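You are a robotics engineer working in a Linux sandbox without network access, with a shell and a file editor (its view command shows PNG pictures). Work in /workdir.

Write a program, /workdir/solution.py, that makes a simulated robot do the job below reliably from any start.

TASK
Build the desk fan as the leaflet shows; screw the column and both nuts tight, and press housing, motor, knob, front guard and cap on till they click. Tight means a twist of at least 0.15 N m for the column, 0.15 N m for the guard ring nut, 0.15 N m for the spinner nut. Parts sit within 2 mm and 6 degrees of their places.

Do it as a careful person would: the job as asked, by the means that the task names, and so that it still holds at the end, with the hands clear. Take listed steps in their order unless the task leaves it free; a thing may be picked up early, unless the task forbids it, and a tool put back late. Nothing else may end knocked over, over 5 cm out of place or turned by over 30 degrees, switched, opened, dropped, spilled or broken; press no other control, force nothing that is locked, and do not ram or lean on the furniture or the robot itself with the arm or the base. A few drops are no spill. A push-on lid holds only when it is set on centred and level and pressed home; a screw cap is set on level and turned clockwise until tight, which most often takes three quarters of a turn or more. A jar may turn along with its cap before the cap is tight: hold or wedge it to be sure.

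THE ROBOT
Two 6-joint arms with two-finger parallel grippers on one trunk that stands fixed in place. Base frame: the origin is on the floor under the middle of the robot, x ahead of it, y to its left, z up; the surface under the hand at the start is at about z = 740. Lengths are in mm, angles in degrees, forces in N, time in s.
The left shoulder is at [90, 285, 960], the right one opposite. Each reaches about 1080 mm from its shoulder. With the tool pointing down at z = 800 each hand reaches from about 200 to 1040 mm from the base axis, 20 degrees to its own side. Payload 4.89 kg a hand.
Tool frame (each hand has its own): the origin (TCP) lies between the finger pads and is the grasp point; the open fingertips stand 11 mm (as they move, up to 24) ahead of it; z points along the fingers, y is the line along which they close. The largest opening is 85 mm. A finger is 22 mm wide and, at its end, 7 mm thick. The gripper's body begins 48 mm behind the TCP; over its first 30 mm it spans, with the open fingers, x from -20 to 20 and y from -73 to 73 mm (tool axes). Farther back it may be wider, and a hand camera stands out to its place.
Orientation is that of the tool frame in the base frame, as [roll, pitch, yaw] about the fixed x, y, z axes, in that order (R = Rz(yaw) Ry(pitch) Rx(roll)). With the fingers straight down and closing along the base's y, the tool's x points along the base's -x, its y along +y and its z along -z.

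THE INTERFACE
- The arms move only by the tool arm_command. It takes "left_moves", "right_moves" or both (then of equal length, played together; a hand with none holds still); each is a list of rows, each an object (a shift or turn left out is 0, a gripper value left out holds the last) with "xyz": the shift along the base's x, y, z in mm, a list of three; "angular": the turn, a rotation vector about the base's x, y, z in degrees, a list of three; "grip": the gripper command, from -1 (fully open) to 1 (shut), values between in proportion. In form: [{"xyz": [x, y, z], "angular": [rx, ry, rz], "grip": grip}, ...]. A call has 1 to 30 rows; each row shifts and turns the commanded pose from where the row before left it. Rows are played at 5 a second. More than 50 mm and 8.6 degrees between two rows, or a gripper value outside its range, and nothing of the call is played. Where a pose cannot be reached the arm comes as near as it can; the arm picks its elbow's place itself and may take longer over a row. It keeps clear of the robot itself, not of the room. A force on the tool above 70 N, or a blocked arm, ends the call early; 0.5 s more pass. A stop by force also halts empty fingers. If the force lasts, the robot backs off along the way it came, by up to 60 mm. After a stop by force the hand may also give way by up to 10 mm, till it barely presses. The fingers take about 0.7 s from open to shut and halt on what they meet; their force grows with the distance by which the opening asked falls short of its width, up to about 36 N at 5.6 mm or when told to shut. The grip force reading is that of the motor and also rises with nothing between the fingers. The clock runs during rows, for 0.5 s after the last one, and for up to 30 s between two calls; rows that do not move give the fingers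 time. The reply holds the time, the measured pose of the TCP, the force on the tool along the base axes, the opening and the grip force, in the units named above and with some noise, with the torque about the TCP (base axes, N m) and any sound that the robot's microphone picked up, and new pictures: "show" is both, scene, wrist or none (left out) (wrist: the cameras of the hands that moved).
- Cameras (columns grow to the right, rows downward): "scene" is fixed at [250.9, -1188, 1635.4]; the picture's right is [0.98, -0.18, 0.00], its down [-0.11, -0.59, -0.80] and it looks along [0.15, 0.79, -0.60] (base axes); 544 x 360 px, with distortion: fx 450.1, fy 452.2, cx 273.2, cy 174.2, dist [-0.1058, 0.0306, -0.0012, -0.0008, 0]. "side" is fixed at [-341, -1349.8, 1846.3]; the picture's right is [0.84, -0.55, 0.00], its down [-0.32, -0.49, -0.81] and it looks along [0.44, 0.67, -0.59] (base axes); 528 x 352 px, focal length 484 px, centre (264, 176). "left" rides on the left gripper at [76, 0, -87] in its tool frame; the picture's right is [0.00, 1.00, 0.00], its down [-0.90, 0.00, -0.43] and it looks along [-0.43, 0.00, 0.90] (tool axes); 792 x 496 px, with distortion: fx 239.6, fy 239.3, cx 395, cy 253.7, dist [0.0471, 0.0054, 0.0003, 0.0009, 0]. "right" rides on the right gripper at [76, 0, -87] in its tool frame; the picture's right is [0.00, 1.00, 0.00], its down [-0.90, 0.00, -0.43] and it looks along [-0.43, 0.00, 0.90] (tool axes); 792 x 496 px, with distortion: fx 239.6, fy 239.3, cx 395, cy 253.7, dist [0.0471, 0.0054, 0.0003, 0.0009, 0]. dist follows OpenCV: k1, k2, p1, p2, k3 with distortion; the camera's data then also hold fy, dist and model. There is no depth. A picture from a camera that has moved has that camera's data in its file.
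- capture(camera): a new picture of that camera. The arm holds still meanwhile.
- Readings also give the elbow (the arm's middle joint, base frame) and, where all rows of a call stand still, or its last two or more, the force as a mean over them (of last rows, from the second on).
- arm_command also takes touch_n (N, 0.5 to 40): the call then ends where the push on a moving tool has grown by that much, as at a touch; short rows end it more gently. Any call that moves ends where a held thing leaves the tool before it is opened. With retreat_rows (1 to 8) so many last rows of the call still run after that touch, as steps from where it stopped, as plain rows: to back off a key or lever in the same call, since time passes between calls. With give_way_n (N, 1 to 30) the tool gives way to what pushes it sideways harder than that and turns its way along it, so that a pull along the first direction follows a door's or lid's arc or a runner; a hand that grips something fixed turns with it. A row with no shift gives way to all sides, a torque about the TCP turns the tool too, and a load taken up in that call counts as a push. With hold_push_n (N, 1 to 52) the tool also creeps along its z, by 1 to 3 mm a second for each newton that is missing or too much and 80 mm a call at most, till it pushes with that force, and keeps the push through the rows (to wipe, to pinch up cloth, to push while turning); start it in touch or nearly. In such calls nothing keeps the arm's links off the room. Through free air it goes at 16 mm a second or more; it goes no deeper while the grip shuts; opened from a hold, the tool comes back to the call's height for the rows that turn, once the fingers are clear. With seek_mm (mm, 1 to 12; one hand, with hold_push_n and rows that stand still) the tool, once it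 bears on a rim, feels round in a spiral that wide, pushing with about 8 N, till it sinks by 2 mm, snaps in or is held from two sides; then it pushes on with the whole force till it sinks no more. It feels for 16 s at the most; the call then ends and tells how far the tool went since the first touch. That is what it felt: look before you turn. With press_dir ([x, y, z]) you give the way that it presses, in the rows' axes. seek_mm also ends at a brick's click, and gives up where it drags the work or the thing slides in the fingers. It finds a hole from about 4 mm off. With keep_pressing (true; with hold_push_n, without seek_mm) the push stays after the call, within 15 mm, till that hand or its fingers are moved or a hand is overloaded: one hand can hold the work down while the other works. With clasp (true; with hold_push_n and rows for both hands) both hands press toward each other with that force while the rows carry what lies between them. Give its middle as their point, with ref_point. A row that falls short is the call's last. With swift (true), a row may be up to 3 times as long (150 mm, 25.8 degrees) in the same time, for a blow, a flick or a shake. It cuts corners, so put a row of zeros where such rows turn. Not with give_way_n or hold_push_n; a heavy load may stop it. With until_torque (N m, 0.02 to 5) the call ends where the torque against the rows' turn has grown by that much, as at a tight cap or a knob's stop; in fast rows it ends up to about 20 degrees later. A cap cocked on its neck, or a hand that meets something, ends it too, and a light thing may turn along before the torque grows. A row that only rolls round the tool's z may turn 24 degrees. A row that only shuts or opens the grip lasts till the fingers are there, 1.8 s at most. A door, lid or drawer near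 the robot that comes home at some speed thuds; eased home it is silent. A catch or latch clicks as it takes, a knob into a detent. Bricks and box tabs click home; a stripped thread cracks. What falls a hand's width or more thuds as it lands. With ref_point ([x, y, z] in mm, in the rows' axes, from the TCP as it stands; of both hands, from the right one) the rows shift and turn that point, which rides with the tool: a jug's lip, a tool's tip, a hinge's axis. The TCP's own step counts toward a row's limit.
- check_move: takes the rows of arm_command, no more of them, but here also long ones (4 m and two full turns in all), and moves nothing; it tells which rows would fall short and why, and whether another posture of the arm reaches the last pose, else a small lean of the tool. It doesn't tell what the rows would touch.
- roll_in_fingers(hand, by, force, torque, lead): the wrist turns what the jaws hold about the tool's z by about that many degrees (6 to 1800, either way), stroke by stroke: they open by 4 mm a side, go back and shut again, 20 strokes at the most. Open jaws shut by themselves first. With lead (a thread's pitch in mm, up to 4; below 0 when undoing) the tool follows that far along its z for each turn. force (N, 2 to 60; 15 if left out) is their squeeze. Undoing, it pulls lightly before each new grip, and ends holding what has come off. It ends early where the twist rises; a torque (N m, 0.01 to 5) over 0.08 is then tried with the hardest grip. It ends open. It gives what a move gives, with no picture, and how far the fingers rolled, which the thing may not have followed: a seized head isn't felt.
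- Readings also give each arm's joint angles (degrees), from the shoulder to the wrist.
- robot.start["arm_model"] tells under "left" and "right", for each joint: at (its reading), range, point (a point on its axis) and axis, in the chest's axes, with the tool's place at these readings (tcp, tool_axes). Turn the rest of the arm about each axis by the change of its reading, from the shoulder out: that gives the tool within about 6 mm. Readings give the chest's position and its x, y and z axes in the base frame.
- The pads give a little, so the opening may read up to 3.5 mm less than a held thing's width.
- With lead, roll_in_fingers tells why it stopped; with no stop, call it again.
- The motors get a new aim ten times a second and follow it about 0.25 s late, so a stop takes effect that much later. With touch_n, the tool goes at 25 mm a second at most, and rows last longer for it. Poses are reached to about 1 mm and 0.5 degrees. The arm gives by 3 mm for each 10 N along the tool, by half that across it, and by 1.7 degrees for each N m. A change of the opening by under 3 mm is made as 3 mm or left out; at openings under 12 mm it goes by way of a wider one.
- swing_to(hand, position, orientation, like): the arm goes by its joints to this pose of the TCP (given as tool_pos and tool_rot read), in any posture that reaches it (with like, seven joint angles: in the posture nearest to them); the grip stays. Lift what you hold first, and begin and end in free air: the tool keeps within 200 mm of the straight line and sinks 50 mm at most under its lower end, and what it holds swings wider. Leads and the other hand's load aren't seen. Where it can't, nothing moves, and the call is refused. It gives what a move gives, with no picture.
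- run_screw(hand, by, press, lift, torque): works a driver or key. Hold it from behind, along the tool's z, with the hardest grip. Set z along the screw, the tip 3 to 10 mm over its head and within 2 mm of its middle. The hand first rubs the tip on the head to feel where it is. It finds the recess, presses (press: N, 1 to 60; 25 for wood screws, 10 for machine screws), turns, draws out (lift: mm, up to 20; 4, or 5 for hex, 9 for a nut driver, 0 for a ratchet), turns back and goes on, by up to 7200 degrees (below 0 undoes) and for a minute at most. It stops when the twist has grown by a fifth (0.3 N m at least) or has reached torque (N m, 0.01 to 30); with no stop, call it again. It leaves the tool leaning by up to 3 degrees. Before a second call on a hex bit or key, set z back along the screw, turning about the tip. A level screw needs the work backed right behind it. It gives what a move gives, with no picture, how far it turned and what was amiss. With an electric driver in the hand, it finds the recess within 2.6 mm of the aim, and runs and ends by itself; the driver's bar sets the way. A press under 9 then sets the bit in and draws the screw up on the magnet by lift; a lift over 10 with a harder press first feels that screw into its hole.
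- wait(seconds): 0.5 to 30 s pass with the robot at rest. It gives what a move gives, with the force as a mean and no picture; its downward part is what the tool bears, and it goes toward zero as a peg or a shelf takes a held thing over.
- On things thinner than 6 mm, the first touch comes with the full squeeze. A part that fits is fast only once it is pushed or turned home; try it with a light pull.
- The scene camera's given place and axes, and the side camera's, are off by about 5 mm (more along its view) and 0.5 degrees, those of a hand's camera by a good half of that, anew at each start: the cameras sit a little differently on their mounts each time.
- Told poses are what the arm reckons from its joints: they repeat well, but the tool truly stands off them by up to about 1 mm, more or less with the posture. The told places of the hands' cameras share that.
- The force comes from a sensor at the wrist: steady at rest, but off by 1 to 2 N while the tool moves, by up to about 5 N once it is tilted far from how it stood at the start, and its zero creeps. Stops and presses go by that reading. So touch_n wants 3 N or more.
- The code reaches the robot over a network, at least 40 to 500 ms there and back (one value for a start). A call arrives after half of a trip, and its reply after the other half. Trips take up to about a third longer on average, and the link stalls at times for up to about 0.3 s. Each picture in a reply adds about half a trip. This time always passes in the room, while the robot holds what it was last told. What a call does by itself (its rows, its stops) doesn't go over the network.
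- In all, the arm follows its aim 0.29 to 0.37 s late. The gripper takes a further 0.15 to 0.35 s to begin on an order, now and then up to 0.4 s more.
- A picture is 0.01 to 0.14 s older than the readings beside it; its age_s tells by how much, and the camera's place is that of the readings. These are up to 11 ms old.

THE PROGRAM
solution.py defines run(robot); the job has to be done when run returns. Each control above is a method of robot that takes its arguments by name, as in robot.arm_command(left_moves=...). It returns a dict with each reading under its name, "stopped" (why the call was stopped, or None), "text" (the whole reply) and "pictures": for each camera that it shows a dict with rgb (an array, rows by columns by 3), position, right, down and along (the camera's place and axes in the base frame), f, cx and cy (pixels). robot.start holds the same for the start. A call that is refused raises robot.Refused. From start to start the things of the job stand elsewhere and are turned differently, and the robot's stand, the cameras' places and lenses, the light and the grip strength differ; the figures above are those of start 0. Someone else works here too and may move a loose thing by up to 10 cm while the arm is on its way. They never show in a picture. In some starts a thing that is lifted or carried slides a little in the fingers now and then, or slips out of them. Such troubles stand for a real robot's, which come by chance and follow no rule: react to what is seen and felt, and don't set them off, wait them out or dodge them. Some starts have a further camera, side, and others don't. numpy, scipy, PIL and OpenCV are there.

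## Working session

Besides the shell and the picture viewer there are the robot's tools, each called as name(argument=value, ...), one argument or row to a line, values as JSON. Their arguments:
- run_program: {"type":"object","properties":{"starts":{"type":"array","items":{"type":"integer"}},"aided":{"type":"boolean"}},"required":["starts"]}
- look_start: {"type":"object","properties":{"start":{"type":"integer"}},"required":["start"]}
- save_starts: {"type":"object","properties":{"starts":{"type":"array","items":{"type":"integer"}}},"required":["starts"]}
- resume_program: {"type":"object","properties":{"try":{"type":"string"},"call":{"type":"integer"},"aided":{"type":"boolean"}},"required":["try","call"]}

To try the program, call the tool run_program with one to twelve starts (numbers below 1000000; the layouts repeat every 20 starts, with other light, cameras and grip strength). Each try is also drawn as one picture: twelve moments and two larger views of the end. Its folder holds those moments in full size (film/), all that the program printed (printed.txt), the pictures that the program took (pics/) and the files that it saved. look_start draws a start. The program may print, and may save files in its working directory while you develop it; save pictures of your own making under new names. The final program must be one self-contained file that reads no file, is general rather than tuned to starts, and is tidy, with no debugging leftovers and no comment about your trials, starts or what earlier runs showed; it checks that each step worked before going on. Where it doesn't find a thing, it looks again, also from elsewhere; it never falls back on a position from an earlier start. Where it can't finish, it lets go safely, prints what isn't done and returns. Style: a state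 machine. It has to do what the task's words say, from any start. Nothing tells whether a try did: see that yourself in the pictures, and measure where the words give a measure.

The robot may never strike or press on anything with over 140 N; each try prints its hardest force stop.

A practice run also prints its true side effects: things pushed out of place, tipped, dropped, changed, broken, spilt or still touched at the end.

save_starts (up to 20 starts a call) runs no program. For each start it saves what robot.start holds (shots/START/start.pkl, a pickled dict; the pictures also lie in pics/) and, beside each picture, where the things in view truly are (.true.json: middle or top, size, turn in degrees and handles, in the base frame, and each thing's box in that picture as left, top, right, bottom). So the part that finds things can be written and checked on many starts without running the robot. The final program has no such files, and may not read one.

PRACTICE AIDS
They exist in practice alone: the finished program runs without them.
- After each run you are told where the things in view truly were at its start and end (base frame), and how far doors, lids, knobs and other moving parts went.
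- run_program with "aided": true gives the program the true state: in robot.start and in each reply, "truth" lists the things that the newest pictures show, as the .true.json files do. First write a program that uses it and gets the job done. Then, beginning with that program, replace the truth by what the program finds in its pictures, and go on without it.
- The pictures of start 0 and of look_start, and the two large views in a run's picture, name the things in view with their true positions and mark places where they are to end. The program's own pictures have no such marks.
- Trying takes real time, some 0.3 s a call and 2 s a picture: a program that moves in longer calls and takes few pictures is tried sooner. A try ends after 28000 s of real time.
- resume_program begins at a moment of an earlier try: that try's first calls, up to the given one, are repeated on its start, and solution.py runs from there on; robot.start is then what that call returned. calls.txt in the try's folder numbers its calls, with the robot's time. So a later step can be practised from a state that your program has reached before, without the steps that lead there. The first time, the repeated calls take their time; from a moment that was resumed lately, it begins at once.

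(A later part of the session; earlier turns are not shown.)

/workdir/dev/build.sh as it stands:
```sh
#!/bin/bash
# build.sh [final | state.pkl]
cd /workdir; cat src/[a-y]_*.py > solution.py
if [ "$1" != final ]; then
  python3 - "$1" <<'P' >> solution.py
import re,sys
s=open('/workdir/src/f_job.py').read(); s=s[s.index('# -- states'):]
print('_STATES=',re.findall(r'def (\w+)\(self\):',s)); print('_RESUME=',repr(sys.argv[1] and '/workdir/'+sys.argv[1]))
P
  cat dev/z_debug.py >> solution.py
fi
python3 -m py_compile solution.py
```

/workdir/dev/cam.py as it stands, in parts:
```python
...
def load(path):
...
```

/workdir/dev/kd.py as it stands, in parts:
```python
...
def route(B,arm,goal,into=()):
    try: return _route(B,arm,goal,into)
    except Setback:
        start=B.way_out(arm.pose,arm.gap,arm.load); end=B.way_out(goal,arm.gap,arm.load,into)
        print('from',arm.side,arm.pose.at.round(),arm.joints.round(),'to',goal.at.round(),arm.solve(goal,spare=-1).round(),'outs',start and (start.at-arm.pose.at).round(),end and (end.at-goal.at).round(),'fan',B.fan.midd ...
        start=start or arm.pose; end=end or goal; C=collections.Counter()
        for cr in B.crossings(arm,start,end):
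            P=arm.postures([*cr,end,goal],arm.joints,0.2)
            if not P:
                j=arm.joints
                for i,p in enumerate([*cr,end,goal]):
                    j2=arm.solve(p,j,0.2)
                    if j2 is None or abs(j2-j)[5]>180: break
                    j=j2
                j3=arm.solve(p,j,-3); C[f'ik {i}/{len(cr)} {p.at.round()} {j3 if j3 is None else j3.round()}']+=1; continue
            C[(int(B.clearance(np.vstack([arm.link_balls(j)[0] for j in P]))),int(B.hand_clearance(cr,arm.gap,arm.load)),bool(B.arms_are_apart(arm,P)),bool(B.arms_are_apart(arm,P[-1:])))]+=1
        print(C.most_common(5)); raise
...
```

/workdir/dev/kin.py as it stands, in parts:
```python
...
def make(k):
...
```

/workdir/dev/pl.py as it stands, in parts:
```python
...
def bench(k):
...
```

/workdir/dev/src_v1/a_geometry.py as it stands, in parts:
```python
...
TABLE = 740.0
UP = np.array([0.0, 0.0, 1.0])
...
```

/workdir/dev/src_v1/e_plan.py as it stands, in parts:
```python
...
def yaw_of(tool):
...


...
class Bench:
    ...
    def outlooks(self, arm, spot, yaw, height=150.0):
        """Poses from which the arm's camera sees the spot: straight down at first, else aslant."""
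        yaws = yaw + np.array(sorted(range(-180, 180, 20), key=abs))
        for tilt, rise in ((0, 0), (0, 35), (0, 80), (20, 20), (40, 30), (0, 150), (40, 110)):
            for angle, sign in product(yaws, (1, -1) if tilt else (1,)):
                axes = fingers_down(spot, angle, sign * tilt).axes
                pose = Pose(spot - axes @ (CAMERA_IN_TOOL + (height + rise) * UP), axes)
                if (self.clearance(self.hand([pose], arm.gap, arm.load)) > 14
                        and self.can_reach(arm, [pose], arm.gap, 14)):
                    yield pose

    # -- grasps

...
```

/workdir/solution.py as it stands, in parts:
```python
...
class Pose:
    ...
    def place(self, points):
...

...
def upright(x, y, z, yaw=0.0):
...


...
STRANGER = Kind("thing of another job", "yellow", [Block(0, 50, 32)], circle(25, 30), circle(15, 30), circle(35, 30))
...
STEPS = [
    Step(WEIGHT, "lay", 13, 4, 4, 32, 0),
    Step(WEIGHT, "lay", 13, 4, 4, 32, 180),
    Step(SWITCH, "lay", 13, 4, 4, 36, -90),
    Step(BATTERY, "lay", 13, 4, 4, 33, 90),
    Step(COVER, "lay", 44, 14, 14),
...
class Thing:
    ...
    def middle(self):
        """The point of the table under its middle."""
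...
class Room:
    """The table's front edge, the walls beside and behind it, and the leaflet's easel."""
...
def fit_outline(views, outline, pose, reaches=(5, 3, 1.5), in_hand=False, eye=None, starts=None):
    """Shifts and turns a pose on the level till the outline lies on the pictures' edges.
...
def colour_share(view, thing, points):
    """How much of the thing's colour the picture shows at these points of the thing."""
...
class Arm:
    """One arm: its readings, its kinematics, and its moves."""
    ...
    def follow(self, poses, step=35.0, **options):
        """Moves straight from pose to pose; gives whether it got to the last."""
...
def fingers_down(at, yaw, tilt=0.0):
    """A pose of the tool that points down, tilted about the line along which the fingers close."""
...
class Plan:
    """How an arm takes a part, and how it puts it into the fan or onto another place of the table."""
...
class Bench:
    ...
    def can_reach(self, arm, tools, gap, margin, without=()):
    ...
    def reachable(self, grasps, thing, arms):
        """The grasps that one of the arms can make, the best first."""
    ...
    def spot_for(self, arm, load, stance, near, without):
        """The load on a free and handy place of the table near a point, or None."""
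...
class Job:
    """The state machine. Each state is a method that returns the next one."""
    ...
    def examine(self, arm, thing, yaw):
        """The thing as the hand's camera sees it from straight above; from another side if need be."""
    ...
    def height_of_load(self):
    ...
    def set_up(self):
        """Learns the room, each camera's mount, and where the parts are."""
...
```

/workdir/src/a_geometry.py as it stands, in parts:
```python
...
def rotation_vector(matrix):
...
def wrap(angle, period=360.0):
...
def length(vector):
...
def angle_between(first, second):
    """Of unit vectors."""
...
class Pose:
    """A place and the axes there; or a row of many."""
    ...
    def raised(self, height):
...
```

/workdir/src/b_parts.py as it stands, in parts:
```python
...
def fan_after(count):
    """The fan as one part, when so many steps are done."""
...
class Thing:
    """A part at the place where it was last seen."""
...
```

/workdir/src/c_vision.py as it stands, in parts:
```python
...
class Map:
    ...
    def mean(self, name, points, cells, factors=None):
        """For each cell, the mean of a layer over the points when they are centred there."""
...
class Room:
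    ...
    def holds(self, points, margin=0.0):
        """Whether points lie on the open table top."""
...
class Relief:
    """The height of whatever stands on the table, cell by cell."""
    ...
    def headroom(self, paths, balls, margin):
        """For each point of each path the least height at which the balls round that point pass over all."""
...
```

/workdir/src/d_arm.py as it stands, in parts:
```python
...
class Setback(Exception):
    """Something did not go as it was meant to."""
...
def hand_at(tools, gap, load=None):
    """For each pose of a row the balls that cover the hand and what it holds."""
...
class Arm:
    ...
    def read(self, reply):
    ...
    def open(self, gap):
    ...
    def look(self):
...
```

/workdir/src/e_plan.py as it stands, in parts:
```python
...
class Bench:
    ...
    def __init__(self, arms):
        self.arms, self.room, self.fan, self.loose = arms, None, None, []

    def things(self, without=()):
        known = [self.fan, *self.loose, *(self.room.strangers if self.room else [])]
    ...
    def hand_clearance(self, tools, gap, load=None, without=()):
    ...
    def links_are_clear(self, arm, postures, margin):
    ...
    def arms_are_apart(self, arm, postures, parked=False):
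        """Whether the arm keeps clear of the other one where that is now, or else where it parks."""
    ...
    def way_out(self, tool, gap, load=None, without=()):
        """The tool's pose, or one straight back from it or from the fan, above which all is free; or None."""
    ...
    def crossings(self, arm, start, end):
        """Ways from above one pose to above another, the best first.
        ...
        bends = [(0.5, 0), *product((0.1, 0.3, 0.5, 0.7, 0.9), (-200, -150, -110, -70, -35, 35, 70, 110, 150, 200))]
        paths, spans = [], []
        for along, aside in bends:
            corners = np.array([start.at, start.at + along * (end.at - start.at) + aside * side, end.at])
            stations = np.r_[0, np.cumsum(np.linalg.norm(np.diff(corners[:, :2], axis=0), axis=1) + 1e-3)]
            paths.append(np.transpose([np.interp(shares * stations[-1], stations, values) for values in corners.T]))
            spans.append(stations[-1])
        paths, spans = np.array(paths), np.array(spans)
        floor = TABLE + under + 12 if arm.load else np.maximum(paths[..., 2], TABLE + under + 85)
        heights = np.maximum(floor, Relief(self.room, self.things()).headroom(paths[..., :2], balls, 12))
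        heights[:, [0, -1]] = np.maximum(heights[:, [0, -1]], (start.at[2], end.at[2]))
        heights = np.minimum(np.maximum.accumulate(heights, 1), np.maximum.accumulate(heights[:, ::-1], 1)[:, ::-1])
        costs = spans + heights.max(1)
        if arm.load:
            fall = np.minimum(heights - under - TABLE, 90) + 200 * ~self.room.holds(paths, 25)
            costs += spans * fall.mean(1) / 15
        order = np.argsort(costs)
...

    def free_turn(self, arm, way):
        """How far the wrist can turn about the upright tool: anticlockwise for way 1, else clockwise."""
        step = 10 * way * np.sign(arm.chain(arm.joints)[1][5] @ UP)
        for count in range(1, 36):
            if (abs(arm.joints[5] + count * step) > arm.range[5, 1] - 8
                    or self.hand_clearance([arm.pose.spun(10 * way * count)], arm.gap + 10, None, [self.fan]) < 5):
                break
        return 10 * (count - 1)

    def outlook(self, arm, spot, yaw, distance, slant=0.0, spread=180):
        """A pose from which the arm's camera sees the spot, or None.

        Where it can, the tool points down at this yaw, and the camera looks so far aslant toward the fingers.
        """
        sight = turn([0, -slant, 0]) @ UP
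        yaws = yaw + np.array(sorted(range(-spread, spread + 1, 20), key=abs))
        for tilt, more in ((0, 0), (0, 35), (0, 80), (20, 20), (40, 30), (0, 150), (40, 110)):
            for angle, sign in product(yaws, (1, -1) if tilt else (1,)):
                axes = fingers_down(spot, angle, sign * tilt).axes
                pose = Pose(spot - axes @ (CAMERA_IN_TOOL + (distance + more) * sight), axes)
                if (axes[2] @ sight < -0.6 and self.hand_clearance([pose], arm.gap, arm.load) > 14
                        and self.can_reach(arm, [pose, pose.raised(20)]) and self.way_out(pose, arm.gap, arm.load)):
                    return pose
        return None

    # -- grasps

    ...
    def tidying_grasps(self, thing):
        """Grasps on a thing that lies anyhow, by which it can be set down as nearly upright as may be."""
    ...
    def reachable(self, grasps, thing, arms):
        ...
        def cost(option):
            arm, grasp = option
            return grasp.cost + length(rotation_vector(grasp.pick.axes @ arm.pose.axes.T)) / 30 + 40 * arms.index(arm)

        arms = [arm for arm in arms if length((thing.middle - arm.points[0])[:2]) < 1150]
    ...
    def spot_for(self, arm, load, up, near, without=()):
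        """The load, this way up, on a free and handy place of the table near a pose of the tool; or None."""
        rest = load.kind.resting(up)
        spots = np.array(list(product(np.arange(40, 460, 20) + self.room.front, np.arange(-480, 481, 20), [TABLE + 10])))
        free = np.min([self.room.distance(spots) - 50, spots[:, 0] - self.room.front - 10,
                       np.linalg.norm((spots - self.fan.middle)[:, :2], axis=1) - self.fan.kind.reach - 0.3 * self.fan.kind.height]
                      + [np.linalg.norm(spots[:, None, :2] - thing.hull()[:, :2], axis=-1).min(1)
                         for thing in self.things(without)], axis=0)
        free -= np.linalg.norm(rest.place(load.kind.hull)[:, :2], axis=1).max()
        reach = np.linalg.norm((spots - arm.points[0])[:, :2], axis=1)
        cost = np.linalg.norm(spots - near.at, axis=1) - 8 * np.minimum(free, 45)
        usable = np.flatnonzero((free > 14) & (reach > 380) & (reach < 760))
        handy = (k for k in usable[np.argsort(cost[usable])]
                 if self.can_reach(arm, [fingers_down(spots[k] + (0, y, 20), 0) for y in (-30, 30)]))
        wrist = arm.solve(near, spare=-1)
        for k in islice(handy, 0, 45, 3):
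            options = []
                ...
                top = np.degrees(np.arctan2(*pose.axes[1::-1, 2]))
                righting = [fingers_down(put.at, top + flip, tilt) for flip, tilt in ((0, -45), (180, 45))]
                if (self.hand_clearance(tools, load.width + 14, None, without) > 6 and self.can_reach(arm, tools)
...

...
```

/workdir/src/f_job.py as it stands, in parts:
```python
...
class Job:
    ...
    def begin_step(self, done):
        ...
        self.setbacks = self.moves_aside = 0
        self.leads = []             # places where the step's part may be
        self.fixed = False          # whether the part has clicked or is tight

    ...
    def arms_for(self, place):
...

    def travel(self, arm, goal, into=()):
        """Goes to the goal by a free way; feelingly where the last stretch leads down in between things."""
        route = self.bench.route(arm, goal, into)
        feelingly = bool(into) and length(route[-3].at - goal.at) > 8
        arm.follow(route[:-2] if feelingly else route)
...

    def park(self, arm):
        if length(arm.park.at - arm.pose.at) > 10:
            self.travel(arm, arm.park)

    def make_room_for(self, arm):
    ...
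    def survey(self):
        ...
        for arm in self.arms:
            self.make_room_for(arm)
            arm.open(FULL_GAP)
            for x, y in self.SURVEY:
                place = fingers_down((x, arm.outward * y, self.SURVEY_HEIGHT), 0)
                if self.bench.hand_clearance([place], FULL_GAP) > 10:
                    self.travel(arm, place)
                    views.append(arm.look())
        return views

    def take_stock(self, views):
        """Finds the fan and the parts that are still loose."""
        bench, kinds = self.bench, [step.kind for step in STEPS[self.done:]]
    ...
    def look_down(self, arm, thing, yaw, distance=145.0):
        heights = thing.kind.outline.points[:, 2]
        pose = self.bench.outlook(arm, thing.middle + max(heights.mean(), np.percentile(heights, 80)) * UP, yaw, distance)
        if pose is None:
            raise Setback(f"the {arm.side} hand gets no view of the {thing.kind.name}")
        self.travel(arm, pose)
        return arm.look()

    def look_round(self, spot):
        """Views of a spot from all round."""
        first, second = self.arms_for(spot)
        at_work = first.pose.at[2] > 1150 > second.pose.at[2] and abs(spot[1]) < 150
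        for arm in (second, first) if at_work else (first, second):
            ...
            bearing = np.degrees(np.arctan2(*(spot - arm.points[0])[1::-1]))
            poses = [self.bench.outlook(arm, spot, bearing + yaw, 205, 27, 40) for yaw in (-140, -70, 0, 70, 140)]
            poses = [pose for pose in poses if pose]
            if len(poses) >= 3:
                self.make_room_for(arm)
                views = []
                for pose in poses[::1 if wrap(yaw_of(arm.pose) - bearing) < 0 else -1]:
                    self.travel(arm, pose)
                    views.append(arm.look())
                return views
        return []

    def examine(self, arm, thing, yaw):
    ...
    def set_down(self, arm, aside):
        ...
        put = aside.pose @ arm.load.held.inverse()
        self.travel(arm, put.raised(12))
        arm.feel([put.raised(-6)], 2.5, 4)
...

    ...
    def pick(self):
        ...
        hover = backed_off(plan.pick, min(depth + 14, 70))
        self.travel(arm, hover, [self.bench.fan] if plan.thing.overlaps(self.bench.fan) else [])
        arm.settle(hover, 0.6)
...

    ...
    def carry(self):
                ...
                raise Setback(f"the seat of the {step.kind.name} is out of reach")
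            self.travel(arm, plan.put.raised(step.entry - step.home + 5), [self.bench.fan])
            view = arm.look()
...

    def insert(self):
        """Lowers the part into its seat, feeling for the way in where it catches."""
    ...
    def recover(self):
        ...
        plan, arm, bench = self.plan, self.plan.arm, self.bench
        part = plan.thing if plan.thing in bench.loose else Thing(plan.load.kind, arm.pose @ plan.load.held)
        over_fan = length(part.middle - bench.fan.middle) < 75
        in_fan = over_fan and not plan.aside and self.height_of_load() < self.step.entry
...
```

```bash
cd /workdir && python3 - <<'E'
p='/workdir/src/e_plan.py'; s=open(p).read()
a=s.index('        floor = TABLE + under + 12 if arm.load'); b=s.index('    def free_turn(')
s=s[:a]+'''        heights = np.maximum(TABLE + under + (12 if arm.load else 85),
                             Relief(self.room, self.things()).headroom(paths[..., :2], balls, 12))
        heights[:, [0, -1]] = np.maximum(heights[:, [0, -1]], (start.at[2], end.at[2]) if arm.load else 0)
        heights = np.minimum(np.maximum.accumulate(heights, 1), np.maximum.accumulate(heights[:, ::-1], 1)[:, ::-1])
        costs = spans + heights.max(1)
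        if arm.load:
            fall = np.minimum(heights - under - TABLE, 90) + 200 * ~self.room.holds(paths, 25)
            costs += spans * fall.mean(1) / 15
        order, pace = np.argsort(costs), 30 if arm.load else 42
        swing = max(np.abs(last - first)[5], length(rotation_vector(end.axes @ start.axes.T)))
        for rise, step, k in [*product((0, 50, 110, 180), (pace, 12), order[:3]), *product((0, 110, 220), (12,), order[3::2])]:
            stops = np.linspace(0, len(shares) - 1, int(max(spans[k] / step, swing / 8)) + 2)
            stops = np.unique(stops.round().astype(int))
            level = np.maximum(heights[k], min(heights[k, 0], heights[k, -1]) + rise)
            level = maximum_filter1d(level, 2 * np.diff(stops).max() + 1)
            if not arm.load and step == pace:
                level = np.maximum(level, paths[k, :, 2])
            yield [Pose(np.r_[paths[k, stop, :2], level[stop]], axes[stop]) for stop in stops]

    def route(self, arm, goal, into=()):
        """Poses that lead to the goal, or None; the last two come down on it, and may lead in between things."""
        start = self.way_out(arm.pose, arm.gap, arm.load) or arm.pose
        end = self.way_out(goal, arm.gap, arm.load, into) or goal
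        for crossing in self.crossings(arm, start, end):
            postures = arm.postures([*crossing, end, goal], arm.joints, 0.2)
            if (postures and abs(postures[0][5] - arm.joints[5]) < 180 and self.links_are_clear(arm, postures, -4)
                    and self.hand_clearance(crossing, arm.gap, arm.load) > -4 and self.arms_are_apart(arm, postures)):
                return [start, *crossing, end, goal]
        return None

'''+s[b:]
s=s.replace('''    def outlook(self, arm, spot, yaw, distance, slant=0.0, spread=180):
        """A pose from which the arm's camera sees the spot, or None.

        Where it can, the tool points down at this yaw, and the camera looks so far aslant toward the fingers.''','''    def outlooks(self, arm, spot, yaw, distance, slant=0.0, spread=180):
        """Poses from which the arm's camera sees the spot.

        At best the tool points down at this yaw, and the camera looks so far aslant toward the fingers.''').replace('''                    return pose
        return None

    # -- grasps''','''                    yield pose

    # -- grasps''')
s=s.replace('''        self.arms, self.room, self.fan, self.loose = arms, None, None, []
''','''        self.arms, self.room, self.fan, self.loose = arms, None, None, []
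        self.shunned = []       # poses of the tool at which a grasp has failed
''')
s=s.replace('''            return grasp.cost + length(rotation_vector(grasp.pick.axes @ arm.pose.axes.T)) / 30 + 40 * arms.index(arm)
''','''            swing, *likeness = (length(rotation_vector(grasp.pick.axes @ pose.axes.T)) for pose in [arm.pose, *self.shunned])
            return grasp.cost + swing / 30 + 40 * arms.index(arm) + sum(3 * max(40 - angle, 0) for angle in likeness)
''')
open(p,'w').write(s)
p='/workdir/src/f_job.py'; s=open(p).read()
s=s.replace('''    def travel(self, arm, goal, into=()):
        """Goes to the goal by a free way; feelingly where the last stretch leads down in between things."""
        route = self.bench.route(arm, goal, into)
        feelingly''','''    def travel(self, arm, goals, into=()):
        """Goes to the first goal that has a free way; feelingly where that leads down in between things."""
        route = next(filter(None, (self.bench.route(arm, goal, into) for goal in islice(goals, 0, 24, 2))), None)
        if route is None:
            raise Setback(f"the {arm.side} hand has no free way")
        goal = route[-1]
        feelingly''')
s=s.replace("self.travel(arm, arm.park)","self.travel(arm, [arm.park])").replace("self.travel(arm, place)","self.travel(arm, [place])").replace("self.travel(arm, put.raised(12))","self.travel(arm, [put.raised(12)])").replace("self.travel(arm, hover, [","self.travel(arm, [hover], [").replace("self.travel(arm, plan.put.raised(step.entry - step.home + 5), [","self.travel(arm, [plan.put.raised(step.entry - step.home + 5)], [")
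s=s.replace('''        pose = self.bench.outlook(arm, thing.middle + max(heights.mean(), np.percentile(heights, 80)) * UP, yaw, distance)
        if pose is None:
            raise Setback(f"the {arm.side} hand gets no view of the {thing.kind.name}")
        self.travel(arm, pose)
''','''        spot = thing.middle + max(heights.mean(), np.percentile(heights, 80)) * UP
        self.travel(arm, self.bench.outlooks(arm, spot, yaw, distance))
''')
s=s.replace('''            poses = [self.bench.outlook(arm, spot, bearing + yaw, 205, 27, 40) for yaw in (-140, -70, 0, 70, 140)]
            poses = [pose for pose in poses if pose]
            if len(poses) >= 3:
                self.make_room_for(arm)
                views = []
                for pose in poses[::1 if wrap(yaw_of(arm.pose) - bearing) < 0 else -1]:
                    self.travel(arm, pose)
                    views.append(arm.look())
                return views
        return []
''','''            self.make_room_for(arm)
            for yaw in np.linspace(-140, 140, 5)[::1 if wrap(yaw_of(arm.pose) - bearing) < 0 else -1]:
                for pose in islice(self.bench.outlooks(arm, spot, bearing + yaw, 205, 27, 40), 0, 12, 3):
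                    if self.bench.route(arm, pose):
                        self.travel(arm, [pose])
                        views.append(arm.look())
                        break
            if len(views) > 2:
                break
        return views
''').replace('''        first, second = self.arms_for(spot)
''','''        views, (first, second) = [], self.arms_for(spot)
''')
s=s.replace('''        self.leads = []             # places''','''        self.bench.shunned = []
        self.leads = []             # places''')
s=s.replace('''        part = plan.thing if plan.thing in bench.loose else Thing(plan.load.kind, arm.pose @ plan.load.held)
''','''        part = Thing(plan.load.kind, arm.pose @ plan.load.held)
        if plan.thing in bench.loose:
            part = plan.thing
            bench.shunned.append(plan.pick)
''')
open(p,'w').write(s)
E
cd dev; sed -i 's/    try: return _route(B,arm,goal,into)/    r=_route(B,arm,goal,into)\n    if r: return r/; s/    except Setback:/    else:/; s/; raise$//' kd.py; python3 kd.py 6 10 | cut -c1-250; cat > /tmp/q.py <<'E'
import sys; sys.path.insert(0,'/workdir/dev')
from kin import *
j=make(5); B=j.bench; B.fan=Thing(fan_after(6),B.fan.pose); B.loose=B.loose[6:]; th=B.loose[0]; print(th.pose, B.fan.middle)
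G=sorted(B.tidying_grasps(th),key=lambda g:g.cost)
for g in G[:10]: print(round(g.cost),g.up.round(1),g.pick.axes[:,2].round(2),g.pick.at.round())
E
python3 /tmp/q.py
```

```text
from right [ 713.   49. 1030.] [ 26.  45.  43.  88.  90. -66.] to [883. -41. 810.] [ 16.  73.  22.  95.  90. -34.] outs [0. 0. 0.] [0. 0. 0.] fan [716. -27. 740.]
[('ik 5/7 [855. -26. 991.] None', 3), ('ik 3/7 [814.  35. 991.] None', 3), ('ik 4/7 [847.  17. 991.] None', 3), ('ik 13/17 [852. -24. 991.] None', 3), ('ik 9/19 [814.  35. 991.] None', 3)]
from right [ 713.   49. 1030.] [ 26.  45.  43.  88.  90. -66.] to [909. -86. 810.] [13. 75. 17. 93. 90.  3.] outs [0. 0. 0.] [0. 0. 0.] fan [716. -27. 740.]
[('ik 6/12 [839.   1. 991.] None', 3), ('ik 6/12 [840.  -4. 991.] None', 3), ('ik 10/22 [827.  12. 991.] [ 21.  69.   3.  72.  90. -32.]', 3), ('ik 12/22 [844.  -6. 991.] None', 3), ('ik 11/12 [909. -86. 902.] None', 2)]
6: L R L L L R L R R L R R R R R14>v5R | t497 load73 off-fan 34s >30:17 >70:8 cpu23 7.7 1.7
from right [ 694.   68. 1030.] [ 28.  44.  45.  89.  90. -64.] to [845.  28. 810.] [ 21.  72.  24.  96.  90. -64.] outs [0. 0. 0.] [0. 0. 0.] fan [696.  -8. 740.]
[('ik 4/5 [845.  28. 991.] None', 2), ('ik 3/6 [792.  71. 991.] None', 2), ('ik 3/6 [798.  73. 991.] None', 2), ('ik 11/15 [812.  36. 991.] [ 23.  69.   4.  73.  90. -64.]', 2), ('ik 9/16 [792.  71. 991.] None', 2)]
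10: L14>v5L L L L L L v5L45>v5L R R L R R R R R14>v5R | t517 load81 off-fan 43s >30:15 >70:8 cpu24 4.0 1.8
Pose(at=array([650.26219724, 329.43409623, 754.        ]), axes=array([[ 9.63317366e-10, -7.89875872e-01,  6.13266750e-01],
       [ 1.24073439e-09,  6.13266750e-01,  7.89875872e-01],
       [-1.00000000e+00,  0.00000000e+00,  1.57079667e-09]])) [580.5  35.5 740. ]
42 [0. 0. 1.] [-0.38 -0.49 -0.79] [673. 359. 767.]
50 [0. 0. 1.] [-0.43 -0.56 -0.71] [671. 356. 765.]
62 [0. 0. 1.] [-0.38 -0.49 -0.79] [679. 367. 766.]
63 [-0.  0.  1.] [-0.22 -0.61 -0.76] [692. 389. 769.]
63 [-0.  0.  1.] [-0.22 -0.61 -0.76] [692. 389. 769.]
66 [0. 0. 1.] [-0.48 -0.62 -0.62] [673. 359. 767.]
69 [-0.  0.  1.] [-0.29 -0.67 -0.68] [686. 382. 768.]
69 [-0.  0.  1.] [-0.29 -0.67 -0.68] [686. 382. 768.]
70 [0. 0. 1.] [-0.38 -0.49 -0.79] [688. 378. 769.]
70 [0. 0. 1.] [-0.38 -0.49 -0.79] [688. 378. 769.]
```

```bash
cd /workdir/dev; timeout 570 python3 kin.py | cut -c1-170
```

```text
0: R R>v5L L L L L v5L14>v5R40>v5L R L L R R v5R54>v5R R R27>v5R | t643 load95 off-fan 56s >30:14 >70:9 cpu22 0.2 1.5
1: R L L L L L14>v5L L R R L R R R R R14>v5R | t474 load79 off-fan 38s >30:12 >70:7 cpu18 0.4 2.0
2: L L L L L L v5L45>v5L R R L R R R R R14>v5R | t506 load81 off-fan 41s >30:15 >70:9 cpu12 0.1 1.0
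3: L L14>v5L L L L R v5R47>v5L R R L R R R R L14>v5L | t579 load85 off-fan 45s >30:12 >70:7 cpu15 0.1 1.4
4: L L L L L R v5L45>v5L R R L R R R R R14>v5R | t503 load77 off-fan 37s >30:12 >70:6 cpu13 0.1 1.4
5: L L R L L R v5L>v5L>v5L>v5L>v5L>v5L>v5 !! choose step 6: no column is in sight and in reach| t389 load41 off-fan 21s >30:2 >70:0 cpu15 0.1 1.0
6: L R L L L R L R R L R R R R R14>v5R | t497 load73 off-fan 34s >30:17 >70:8 cpu14 2.0 1.4
7: L L L L14>v5L L L v5L45>v5L R R L R R R R R | t517 load87 off-fan 49s >30:15 >70:7 cpu11 0.1 0.7
8: L L L L>v5L L L L L R L R R R R R27>v5R | t477 load72 off-fan 34s >30:13 >70:9 cpu13 0.2 1.4
9: L R L L L R14>v5R v5L45>v5L R v5R45>v5R L R R R R R | t567 load86 off-fan 45s >30:10 >70:6 cpu17 0.1 1.1
10: L14>v5L L L L L L v5L45>v5L R R L R R R R R14>v5R | t517 load81 off-fan 43s >30:15 >70:8 cpu18 1.1 1.5
11: R L14>v5L L L L L L R R L R R R R R14>v5R | t519 load84 off-fan 39s >30:14 >70:7 cpu15 0.1 1.6
12: L L L L L R L R R L R R R R R | t435 load72 off-fan 31s >30:11 >70:6 cpu10 0.1 0.1
13: L14>v5L L14>v5L L R L R L R R L R R R R R | t537 load75 off-fan 39s >30:12 >70:7 cpu14 0.2 0.5
14: L L L L L L v5L45>v5L R R L R R R R L14>v5L | t503 load83 off-fan 46s >30:17 >70:9 cpu16 0.2 1.3
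15: L L R L L L v5L47>v5L R R L R R L R R14>v5R | t517 load78 off-fan 39s >30:12 >70:7 cpu18 0.1 1.7
16: L L L L L L v5L45>v5L R R L R R R R L | t447 load71 off-fan 38s >30:12 >70:8 cpu12 0.2 0.8
17: L R L L L L L R R L R R R R R14>v5R | t494 load80 off-fan 39s >30:11 >70:6 cpu15 0.2 1.8
18: L L L14>v5L L L R v5L>v5L>v5L>v5L>v5L>v5L>v5 !! choose step 6: no column is in sight and in reach| t429 load56 off-fan 27s >30:7 >70:0 cpu18 0.2 1.0
19: R L L L L R v5L38>v5L R v5R45>v5R L R R R R R | t566 load86 off-fan 46s >30:9 >70:6 cpu16 0.1 0.8
```

```bash
cd /workdir; sed -i 's/for flip, tilt in ((0, -45), (180, 45))\]/for flip, tilt in ((0, 45), (180, -45))]/' src/e_plan.py; cd dev; timeout 570 python3 kin.py 5 18 0 15| cut -c1-170; cat /workdir/dev/z_debug.py | head -0; sed -n 1,400p /workdir/runs/023_start1/solution.py | tail -0; tail -40 /workdir/runs/023_start1/solution.py | head -60 | cut -c1-200 | tail -22
```

```text
5: L L R L L R v5L>v5L45>v5L R v5R38>v5R L R R R R R | t568 load85 off-fan 49s >30:10 >70:6 cpu18 0.2 1.2
18: L L L14>v5L L L R v5L>v5L45>v5L R v5R>v5R45>v5R L R R R R R | t633 load102 off-fan 58s >30:18 >70:7 cpu21 0.2 1.0
0: R R>v5L L L L L v5L14>v5L45>v5L R L L R R v5R54>v5R R R27>v5R | t632 load98 off-fan 58s >30:14 >70:9 cpu23 0.2 1.5
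15: L L R L L L v5L47>v5L R R L R R L R R14>v5R | t517 load78 off-fan 39s >30:12 >70:7 cpu18 0.1 1.7
    job.run()

def run(robot):
    _D['t0']=_time.time(); job=_D['job']=Job(_Robot(robot)); job.set_up(); B=job.bench; arm=job.arms[1]; job.make_room_for(arm)
    MOTOR.grips=[Grip(28,(0,0,8),ALL_ROUND)]; B.seat_for=lambda *a:None; job.done=8; rng=np.random.default_rng(1)
    sf=B.spot_for; B.spot_for=lambda a,l,s,near,w: sf(a,l,s,np.array([B.room.front+rng.uniform(80,350),rng.uniform(-450,-100),740]),w)
    tr=lambda:_D['truth']['desk fan motor'][0]
    for i in range(16):
        try:
            th=[t for t in B.loose if t.kind is MOTOR][0]; job.plan=job.first_plan(th,[arm]); job.moves_aside=0
            if job.inspect()!=job.pick: continue
            job.pick(); t0=_D['t']; p0=arm.pose.at; a=job.plan.aside
            job.travel(arm,(a.pose@arm.load.held.inverse()).raised(20)); arm.look(); p=(arm.pose@arm.load.held)
            _log('EXP',i,th.stance.name,f"dt {_D['t']-t0:.1f} d {length(arm.pose.at-p0):.0f} true-reck",_r(np.subtract(tr()['centre'],p.place([0,0,38])),0),'tilt',tr()['tilt'],'gap',arm.gap)
            job.set_down(arm,a)
        except Setback as e:
            _log('EXP',i,'SETBACK',e,f"dt {_D['t']-t0:.1f}",_r(arm.pose.at,0))
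            try:
                job.recover(); v=job.survey(); F=find_parts(v,B.room,[MOTOR],[t for t in B.things() if t.kind is not MOTOR]); B.loose=[t for t in B.loose if t.kind is not MOTOR]+[f for f in F if f]; j
                _log('EXP   now',tr()['centre'],tr()['tilt'],F[0] and _r(F[0].middle,0))
                if not F[0]: break
            except Setback as e: _log('EXP stuck',e); break
```

```bash
cd /workdir && cat > dev/z_debug.py <<'E'
# ---- development only
import json as _json, pickle as _pickle, time as _time, os as _os, sys as _sys, glob as _glob, traceback as _tb
_D=dict(n=0,t=0,calls=0,truth={})
_TN={'fan':'desk fan base','motor':'desk fan motor'}
def _r(v,k=1): return np.round(np.asarray(v,float),k).tolist()
def _log(*a):
    with open('log.txt','a') as f: print(*a,file=f)
def _note(reply):
    _D['t']=reply.get('time',_D['t']); _D['calls']+=1
    if 'truth' in reply and reply.get('pictures'):
        for n in {t['name'] for t in reply['truth']}: _D['truth'][n]=[dict(t,seen=_D['n']+1) for t in reply['truth'] if t['name']==n]
def _truth(name,at):
    c=_D['truth'].get(_TN.get(name,name))
    return c and min(c,key=lambda t:length(np.subtract(t['centre'][:2],at[:2])))
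def _true(name,at):
    t=_truth(name,at)
    return f"err {_r(at-t['centre'])} tyaw {t['yaw']} tilt {t['tilt']} foot {t['foot_top_z'][0]}" if t else ''
class _Robot:
    def __init__(s,r): s.r=r; s.start=r.start; s.Refused=r.Refused
    def __getattr__(s,n):
        def f(**k):
            reply=getattr(s.r,n)(**k); _note(reply)
            ex=[l[:150] for l in reply['text'].split('\n') if l.strip() and not l.startswith(('time','left_','right_','chest','left joints','right joints','truth','picture'))]
            o={a:b for a,b in k.items() if not a.endswith('_moves')}; h='left' if 'left_moves' in k else 'right'
            if n=='arm_command' and (ex or set(o)-{'show'} or 'grip' in k[h+'_moves'][0]):
                _log(f"      c{_D['calls']} {h[0]} {len(k[h+'_moves'])}x {o} p{reply[h+'_tool_pos']} r{reply[h+'_tool_rot']} F{reply[h+'_force']} T{reply[h+'_wrist_torque']} g{reply[h+'_finger_gap']}",*ex)
            for h,p in (reply.get('pictures') or {}).items(): _D['pic']=p
            return reply
        return f
_look=Arm.look
def look(self):
    v=_look(self); _D['n']+=1; v.name=f"v{_D['n']:03d}"; v.n=_D['n']
    cv2.imwrite(v.name+'.png',_D['pic']['rgb'][...,::-1],[cv2.IMWRITE_PNG_COMPRESSION,1]); d={k:(x.tolist() if hasattr(x,'tolist') else x) for k,x in _D['pic'].items() if k!='rgb'}
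    d.update(tool_at=v.tool.at.tolist(),tool_axes=v.tool.axes.tolist(),gap=v.gap,side=self.side,mount=self.eye.mount.tolist(),grey=self.eye.grey.tolist(),load=self.load and [self.load.kind.name,self.load.held.at.tolist(),self.load.held.axes.tolist()],done=_D['job'].done,truth=_D['truth'])
    _json.dump(d,open(v.name+'.json','w')); return v
Arm.look=look
_locate=locate
def locate(view,thing,*a):
    f=_locate(view,thing,*a); g=f or thing; ft=fit_outline([view],g.kind.outline,g.pose,(1.5,))
    _log(f"    {view.name} locate {thing.kind.name} {'ok' if f else 'NONE'} at {_r(g.middle[:2])} yaw {rotation_vector(g.pose.axes)[2]:.1f} moved {length(g.middle-thing.middle):.1f} sup {ft.support:.2f} sight {ft.in_sight:.2f} col {colour_share(view,g,g.kind.filled):.2f}/{colour_share(view,g,g.kind.empty):.2f}",_true(thing.kind.name,g.centre))
    return f
_hs=has_slid
def has_slid(a,view):
    self=_D['job']; arm=self.plan.arm; f=_hs(a,view); fan=self.bench.fan; ft=fit_outline([view],fan.kind.outline,fan.pose)
    _log(f"    {view.name} inhand slid {f} gap {arm.gap}",_true(arm.load.kind.name,(arm.pose@arm.load.held).place(arm.load.kind.centre)),f"fan {ft.in_sight:.2f} {ft.support:.2f} {length(ft.pose.at-fan.pose.at):.1f}"); return f
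_cal=Job.calibrate
def calibrate(self,arm): _cal(self,arm); _log('    mount',arm.side,_r(arm.eye.mount,2))
Job.calibrate=calibrate
_ts=Job.take_stock
def take_stock(self,views):
    _ts(self,views); _log('    stock',[(t.kind.name[-6:],int(t.tilt),_r(t.middle[:2],0),round(t.score,2)) for t in self.bench.things()])
Job.take_stock=take_stock
def _pack(t): return (t.kind.name,t.pose.at,t.pose.axes)
def _snap(self):
    b=self.bench; r=b.room
    return dict(done=self.done,eyes=[(a.eye.mount,a.eye.grey) for a in self.arms],room=(r.front,r.left,r.easel.at,r.easel.axes,[_pack(t) for t in r.strangers]),fan=_pack(b.fan),loose=[_pack(t) for t in b.loose])
def _case(views,kind,spot):
    _pickle.dump(dict(_snap(_D['job']),views=[v.n for v in views],kind=kind.name,spot=spot,truth=_D['truth'].get(_TN.get(kind.name,kind.name))),open(f"case_{_D['n']:03d}.pkl",'wb'))
if 'find_pose' in globals():
    _fp=find_pose
    def find_pose(views,kind,spot,*a):
        _case(views,kind,spot); t0=_time.process_time(); f=_fp(views,kind,spot,*a)
        _log(f"    case_{_D['n']:03d} {kind.name} {len(views)} views spot {_r(spot,0)} cpu {_time.process_time()-t0:.0f}",f"FOUND {_r(f.centre,0)} tilt {f.tilt:.0f} score {f.score:.2f} {_true(kind.name,f.centre)}" if f else f"NONE {_true(kind.name,spot)}"); return f
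def _state(name):
    f=getattr(Job,name)
    def g(self):
        if name=='choose': _pickle.dump(_snap(self),open(f"state_{_D['calls']}.pkl",'wb'))
        x=''
        if self.plan and name in('release','press','screw','tighten'): x=f'h {self.height_of_load():.1f} (start {self.step.start} home {self.step.home})'
        if name=='choose' and self.done and self.setbacks+self.moves_aside==0: k=STEPS[self.done-1].kind.name; x='now '+str([(t['centre'],t['tilt']) for t in _D['truth'].get(_TN.get(k,k),[])])
        if name=='pick': p=self.plan; x=f"{p.arm.side} {p.thing.kind.name} tilt {angle_between(-p.pick.axes[:,2],UP):.0f} aside {p.aside and (_r(p.aside.middle,0),int(p.aside.tilt))}"
        _log(f"[{self.done}] {name} c{_D['calls']} t{_D['t']:.0f} real {_time.time()-_D['t0']:.0f} {x}")
        try: return f(self)
        except Setback as e: _log('  SETBACK',e); raise
    g.__name__=name; setattr(Job,name,g)
for _n in _STATES: _state(_n)
def _make(robot):
    _D['t0']=_time.time(); job=_D['job']=Job(_Robot(robot))
    if _RESUME:
        s=_pickle.load(open(_RESUME,'rb')); job.done=s['done']; job.calibrated=True; K={k.name:k for k in [st.kind for st in STEPS]+[STRANGER,fan_after(job.done)]}
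        un=lambda p:Thing(K[p[0]],Pose(p[1],p[2]))
        for a,(m,g) in zip(job.arms,s['eyes']): a.eye.mount,a.eye.grey=m,g
        r=s['room']; job.bench.room=Room(r[0],r[1],Pose(r[2],r[3]),220.,[un(p) for p in r[4]]); job.bench.fan=un(s['fan']); job.bench.loose=[un(p) for p in s['loose']]
        job.set_up=job.choose
    return job
def run(robot): _make(robot).run()
E
cat > dev/h_drops.py <<'E'

def run(robot):
    job=_make(robot); job.set_up(); B=job.bench; rng=np.random.default_rng(int(B.fan.middle[0]*7))
    order=[int(k) for k in rng.permutation([0,1,2,3,5,6,7,8,10,12,14])]+[int(rng.choice([4,11])),int(rng.choice([9,13]))]
    onbase=[int(rng.choice([0,2,3,5])),order[-2]]
    for i in order:
        kind=STEPS[i].kind; job.done=i; th=next((t for t in B.loose if t.kind is kind),None); arm=None
        if th is None: continue
        try:
            at=th.centre
            if th.stands:
                arm=job.arms_for(th.middle)[0]; job.make_room_for(arm); arm.open(85)
                th.pose=job.examine(arm,th,0)[0].pose
                G=B.tidying_grasps(th)
                for g in G: g.cost=rng.uniform(0,30)-angle_between(-g.pick.axes[:,2],UP)*(rng.uniform()*kind.tumbles)
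                arm,g=next(B.reachable(G,th,job.arms_for(th.middle)),(None,None))
                if not g: continue
                job.plan=Plan(arm,th,g.load,g.gap,g.pick,None,th); job.pick()
                sp=B.spot_for(arm,arm.load,UP,arm.pose)
                base=B.fan.middle+[*rng.uniform(-35,35,2),0] if i in onbase else sp.middle if sp else th.middle
                goals=[]
                for _ in range(60):
                    lean=rng.uniform(25,60)*-np.sign(g.pick.axes[2,0] or 1) if kind.tumbles else rng.uniform(-15,15)
                    p=fingers_down(base,yaw_of(arm.pose)+rng.uniform(-60,60),-lean if kind.tumbles and g.pick.axes[2,0]*fingers_down(base,0,lean).axes[2,0]>0 else lean)
                    b=hand_at(p,arm.gap,arm.load); p=p.raised(TABLE-(b[:,2]-b[:,3]).min()+(rng.uniform(62,80) if i in onbase else rng.uniform(15,110)))
                    if B.hand_clearance([p],85,arm.load)>3 and B.can_reach(arm,[p,p.raised(30)]): goals.append(p)
                    if len(goals)>3: break
                try: job.travel(arm,goals)
                except Setback as e: _log('  EXP',e)
                arm.open(85); job.robot.wait(seconds=3); at=arm.pose.at
                job.travel(arm,B.outlooks(arm,at*(1,1,0)+TABLE*UP,yaw_of(arm.pose),280,20)); arm.look()
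                t=_truth(kind.name,at); _log('EXP',kind.name,'dropped at',_r(at,0),t['centre'],'tilt',t['tilt'],'seen',t['seen']==_D['n']); at=np.array(t['centre'],float)
                if at[2]<735 or not B.room.holds(at): continue
            else: B.loose.remove(th)
            spot=at*(1,1,0)+[*rng.uniform(-35,35,2),755]
            views=job.look_round(spot); _case(views,kind,spot); _log('EXP case',_D['n'],len(views),_truth(kind.name,at))
            t=_truth(kind.name,at); B.room.strangers.append(Thing(STRANGER,upright(*t['centre'][:2],t['foot_top_z'][1]-50)))
        except Setback as e:
            _log('EXP SETBACK',kind.name,e)
            if arm: arm.open(85); arm.follow([arm.pose.raised(60)])
E
dev/build.sh && cat dev/h_drops.py >> solution.py && python3 -m py_compile solution.py
```

```text
(no output)
```

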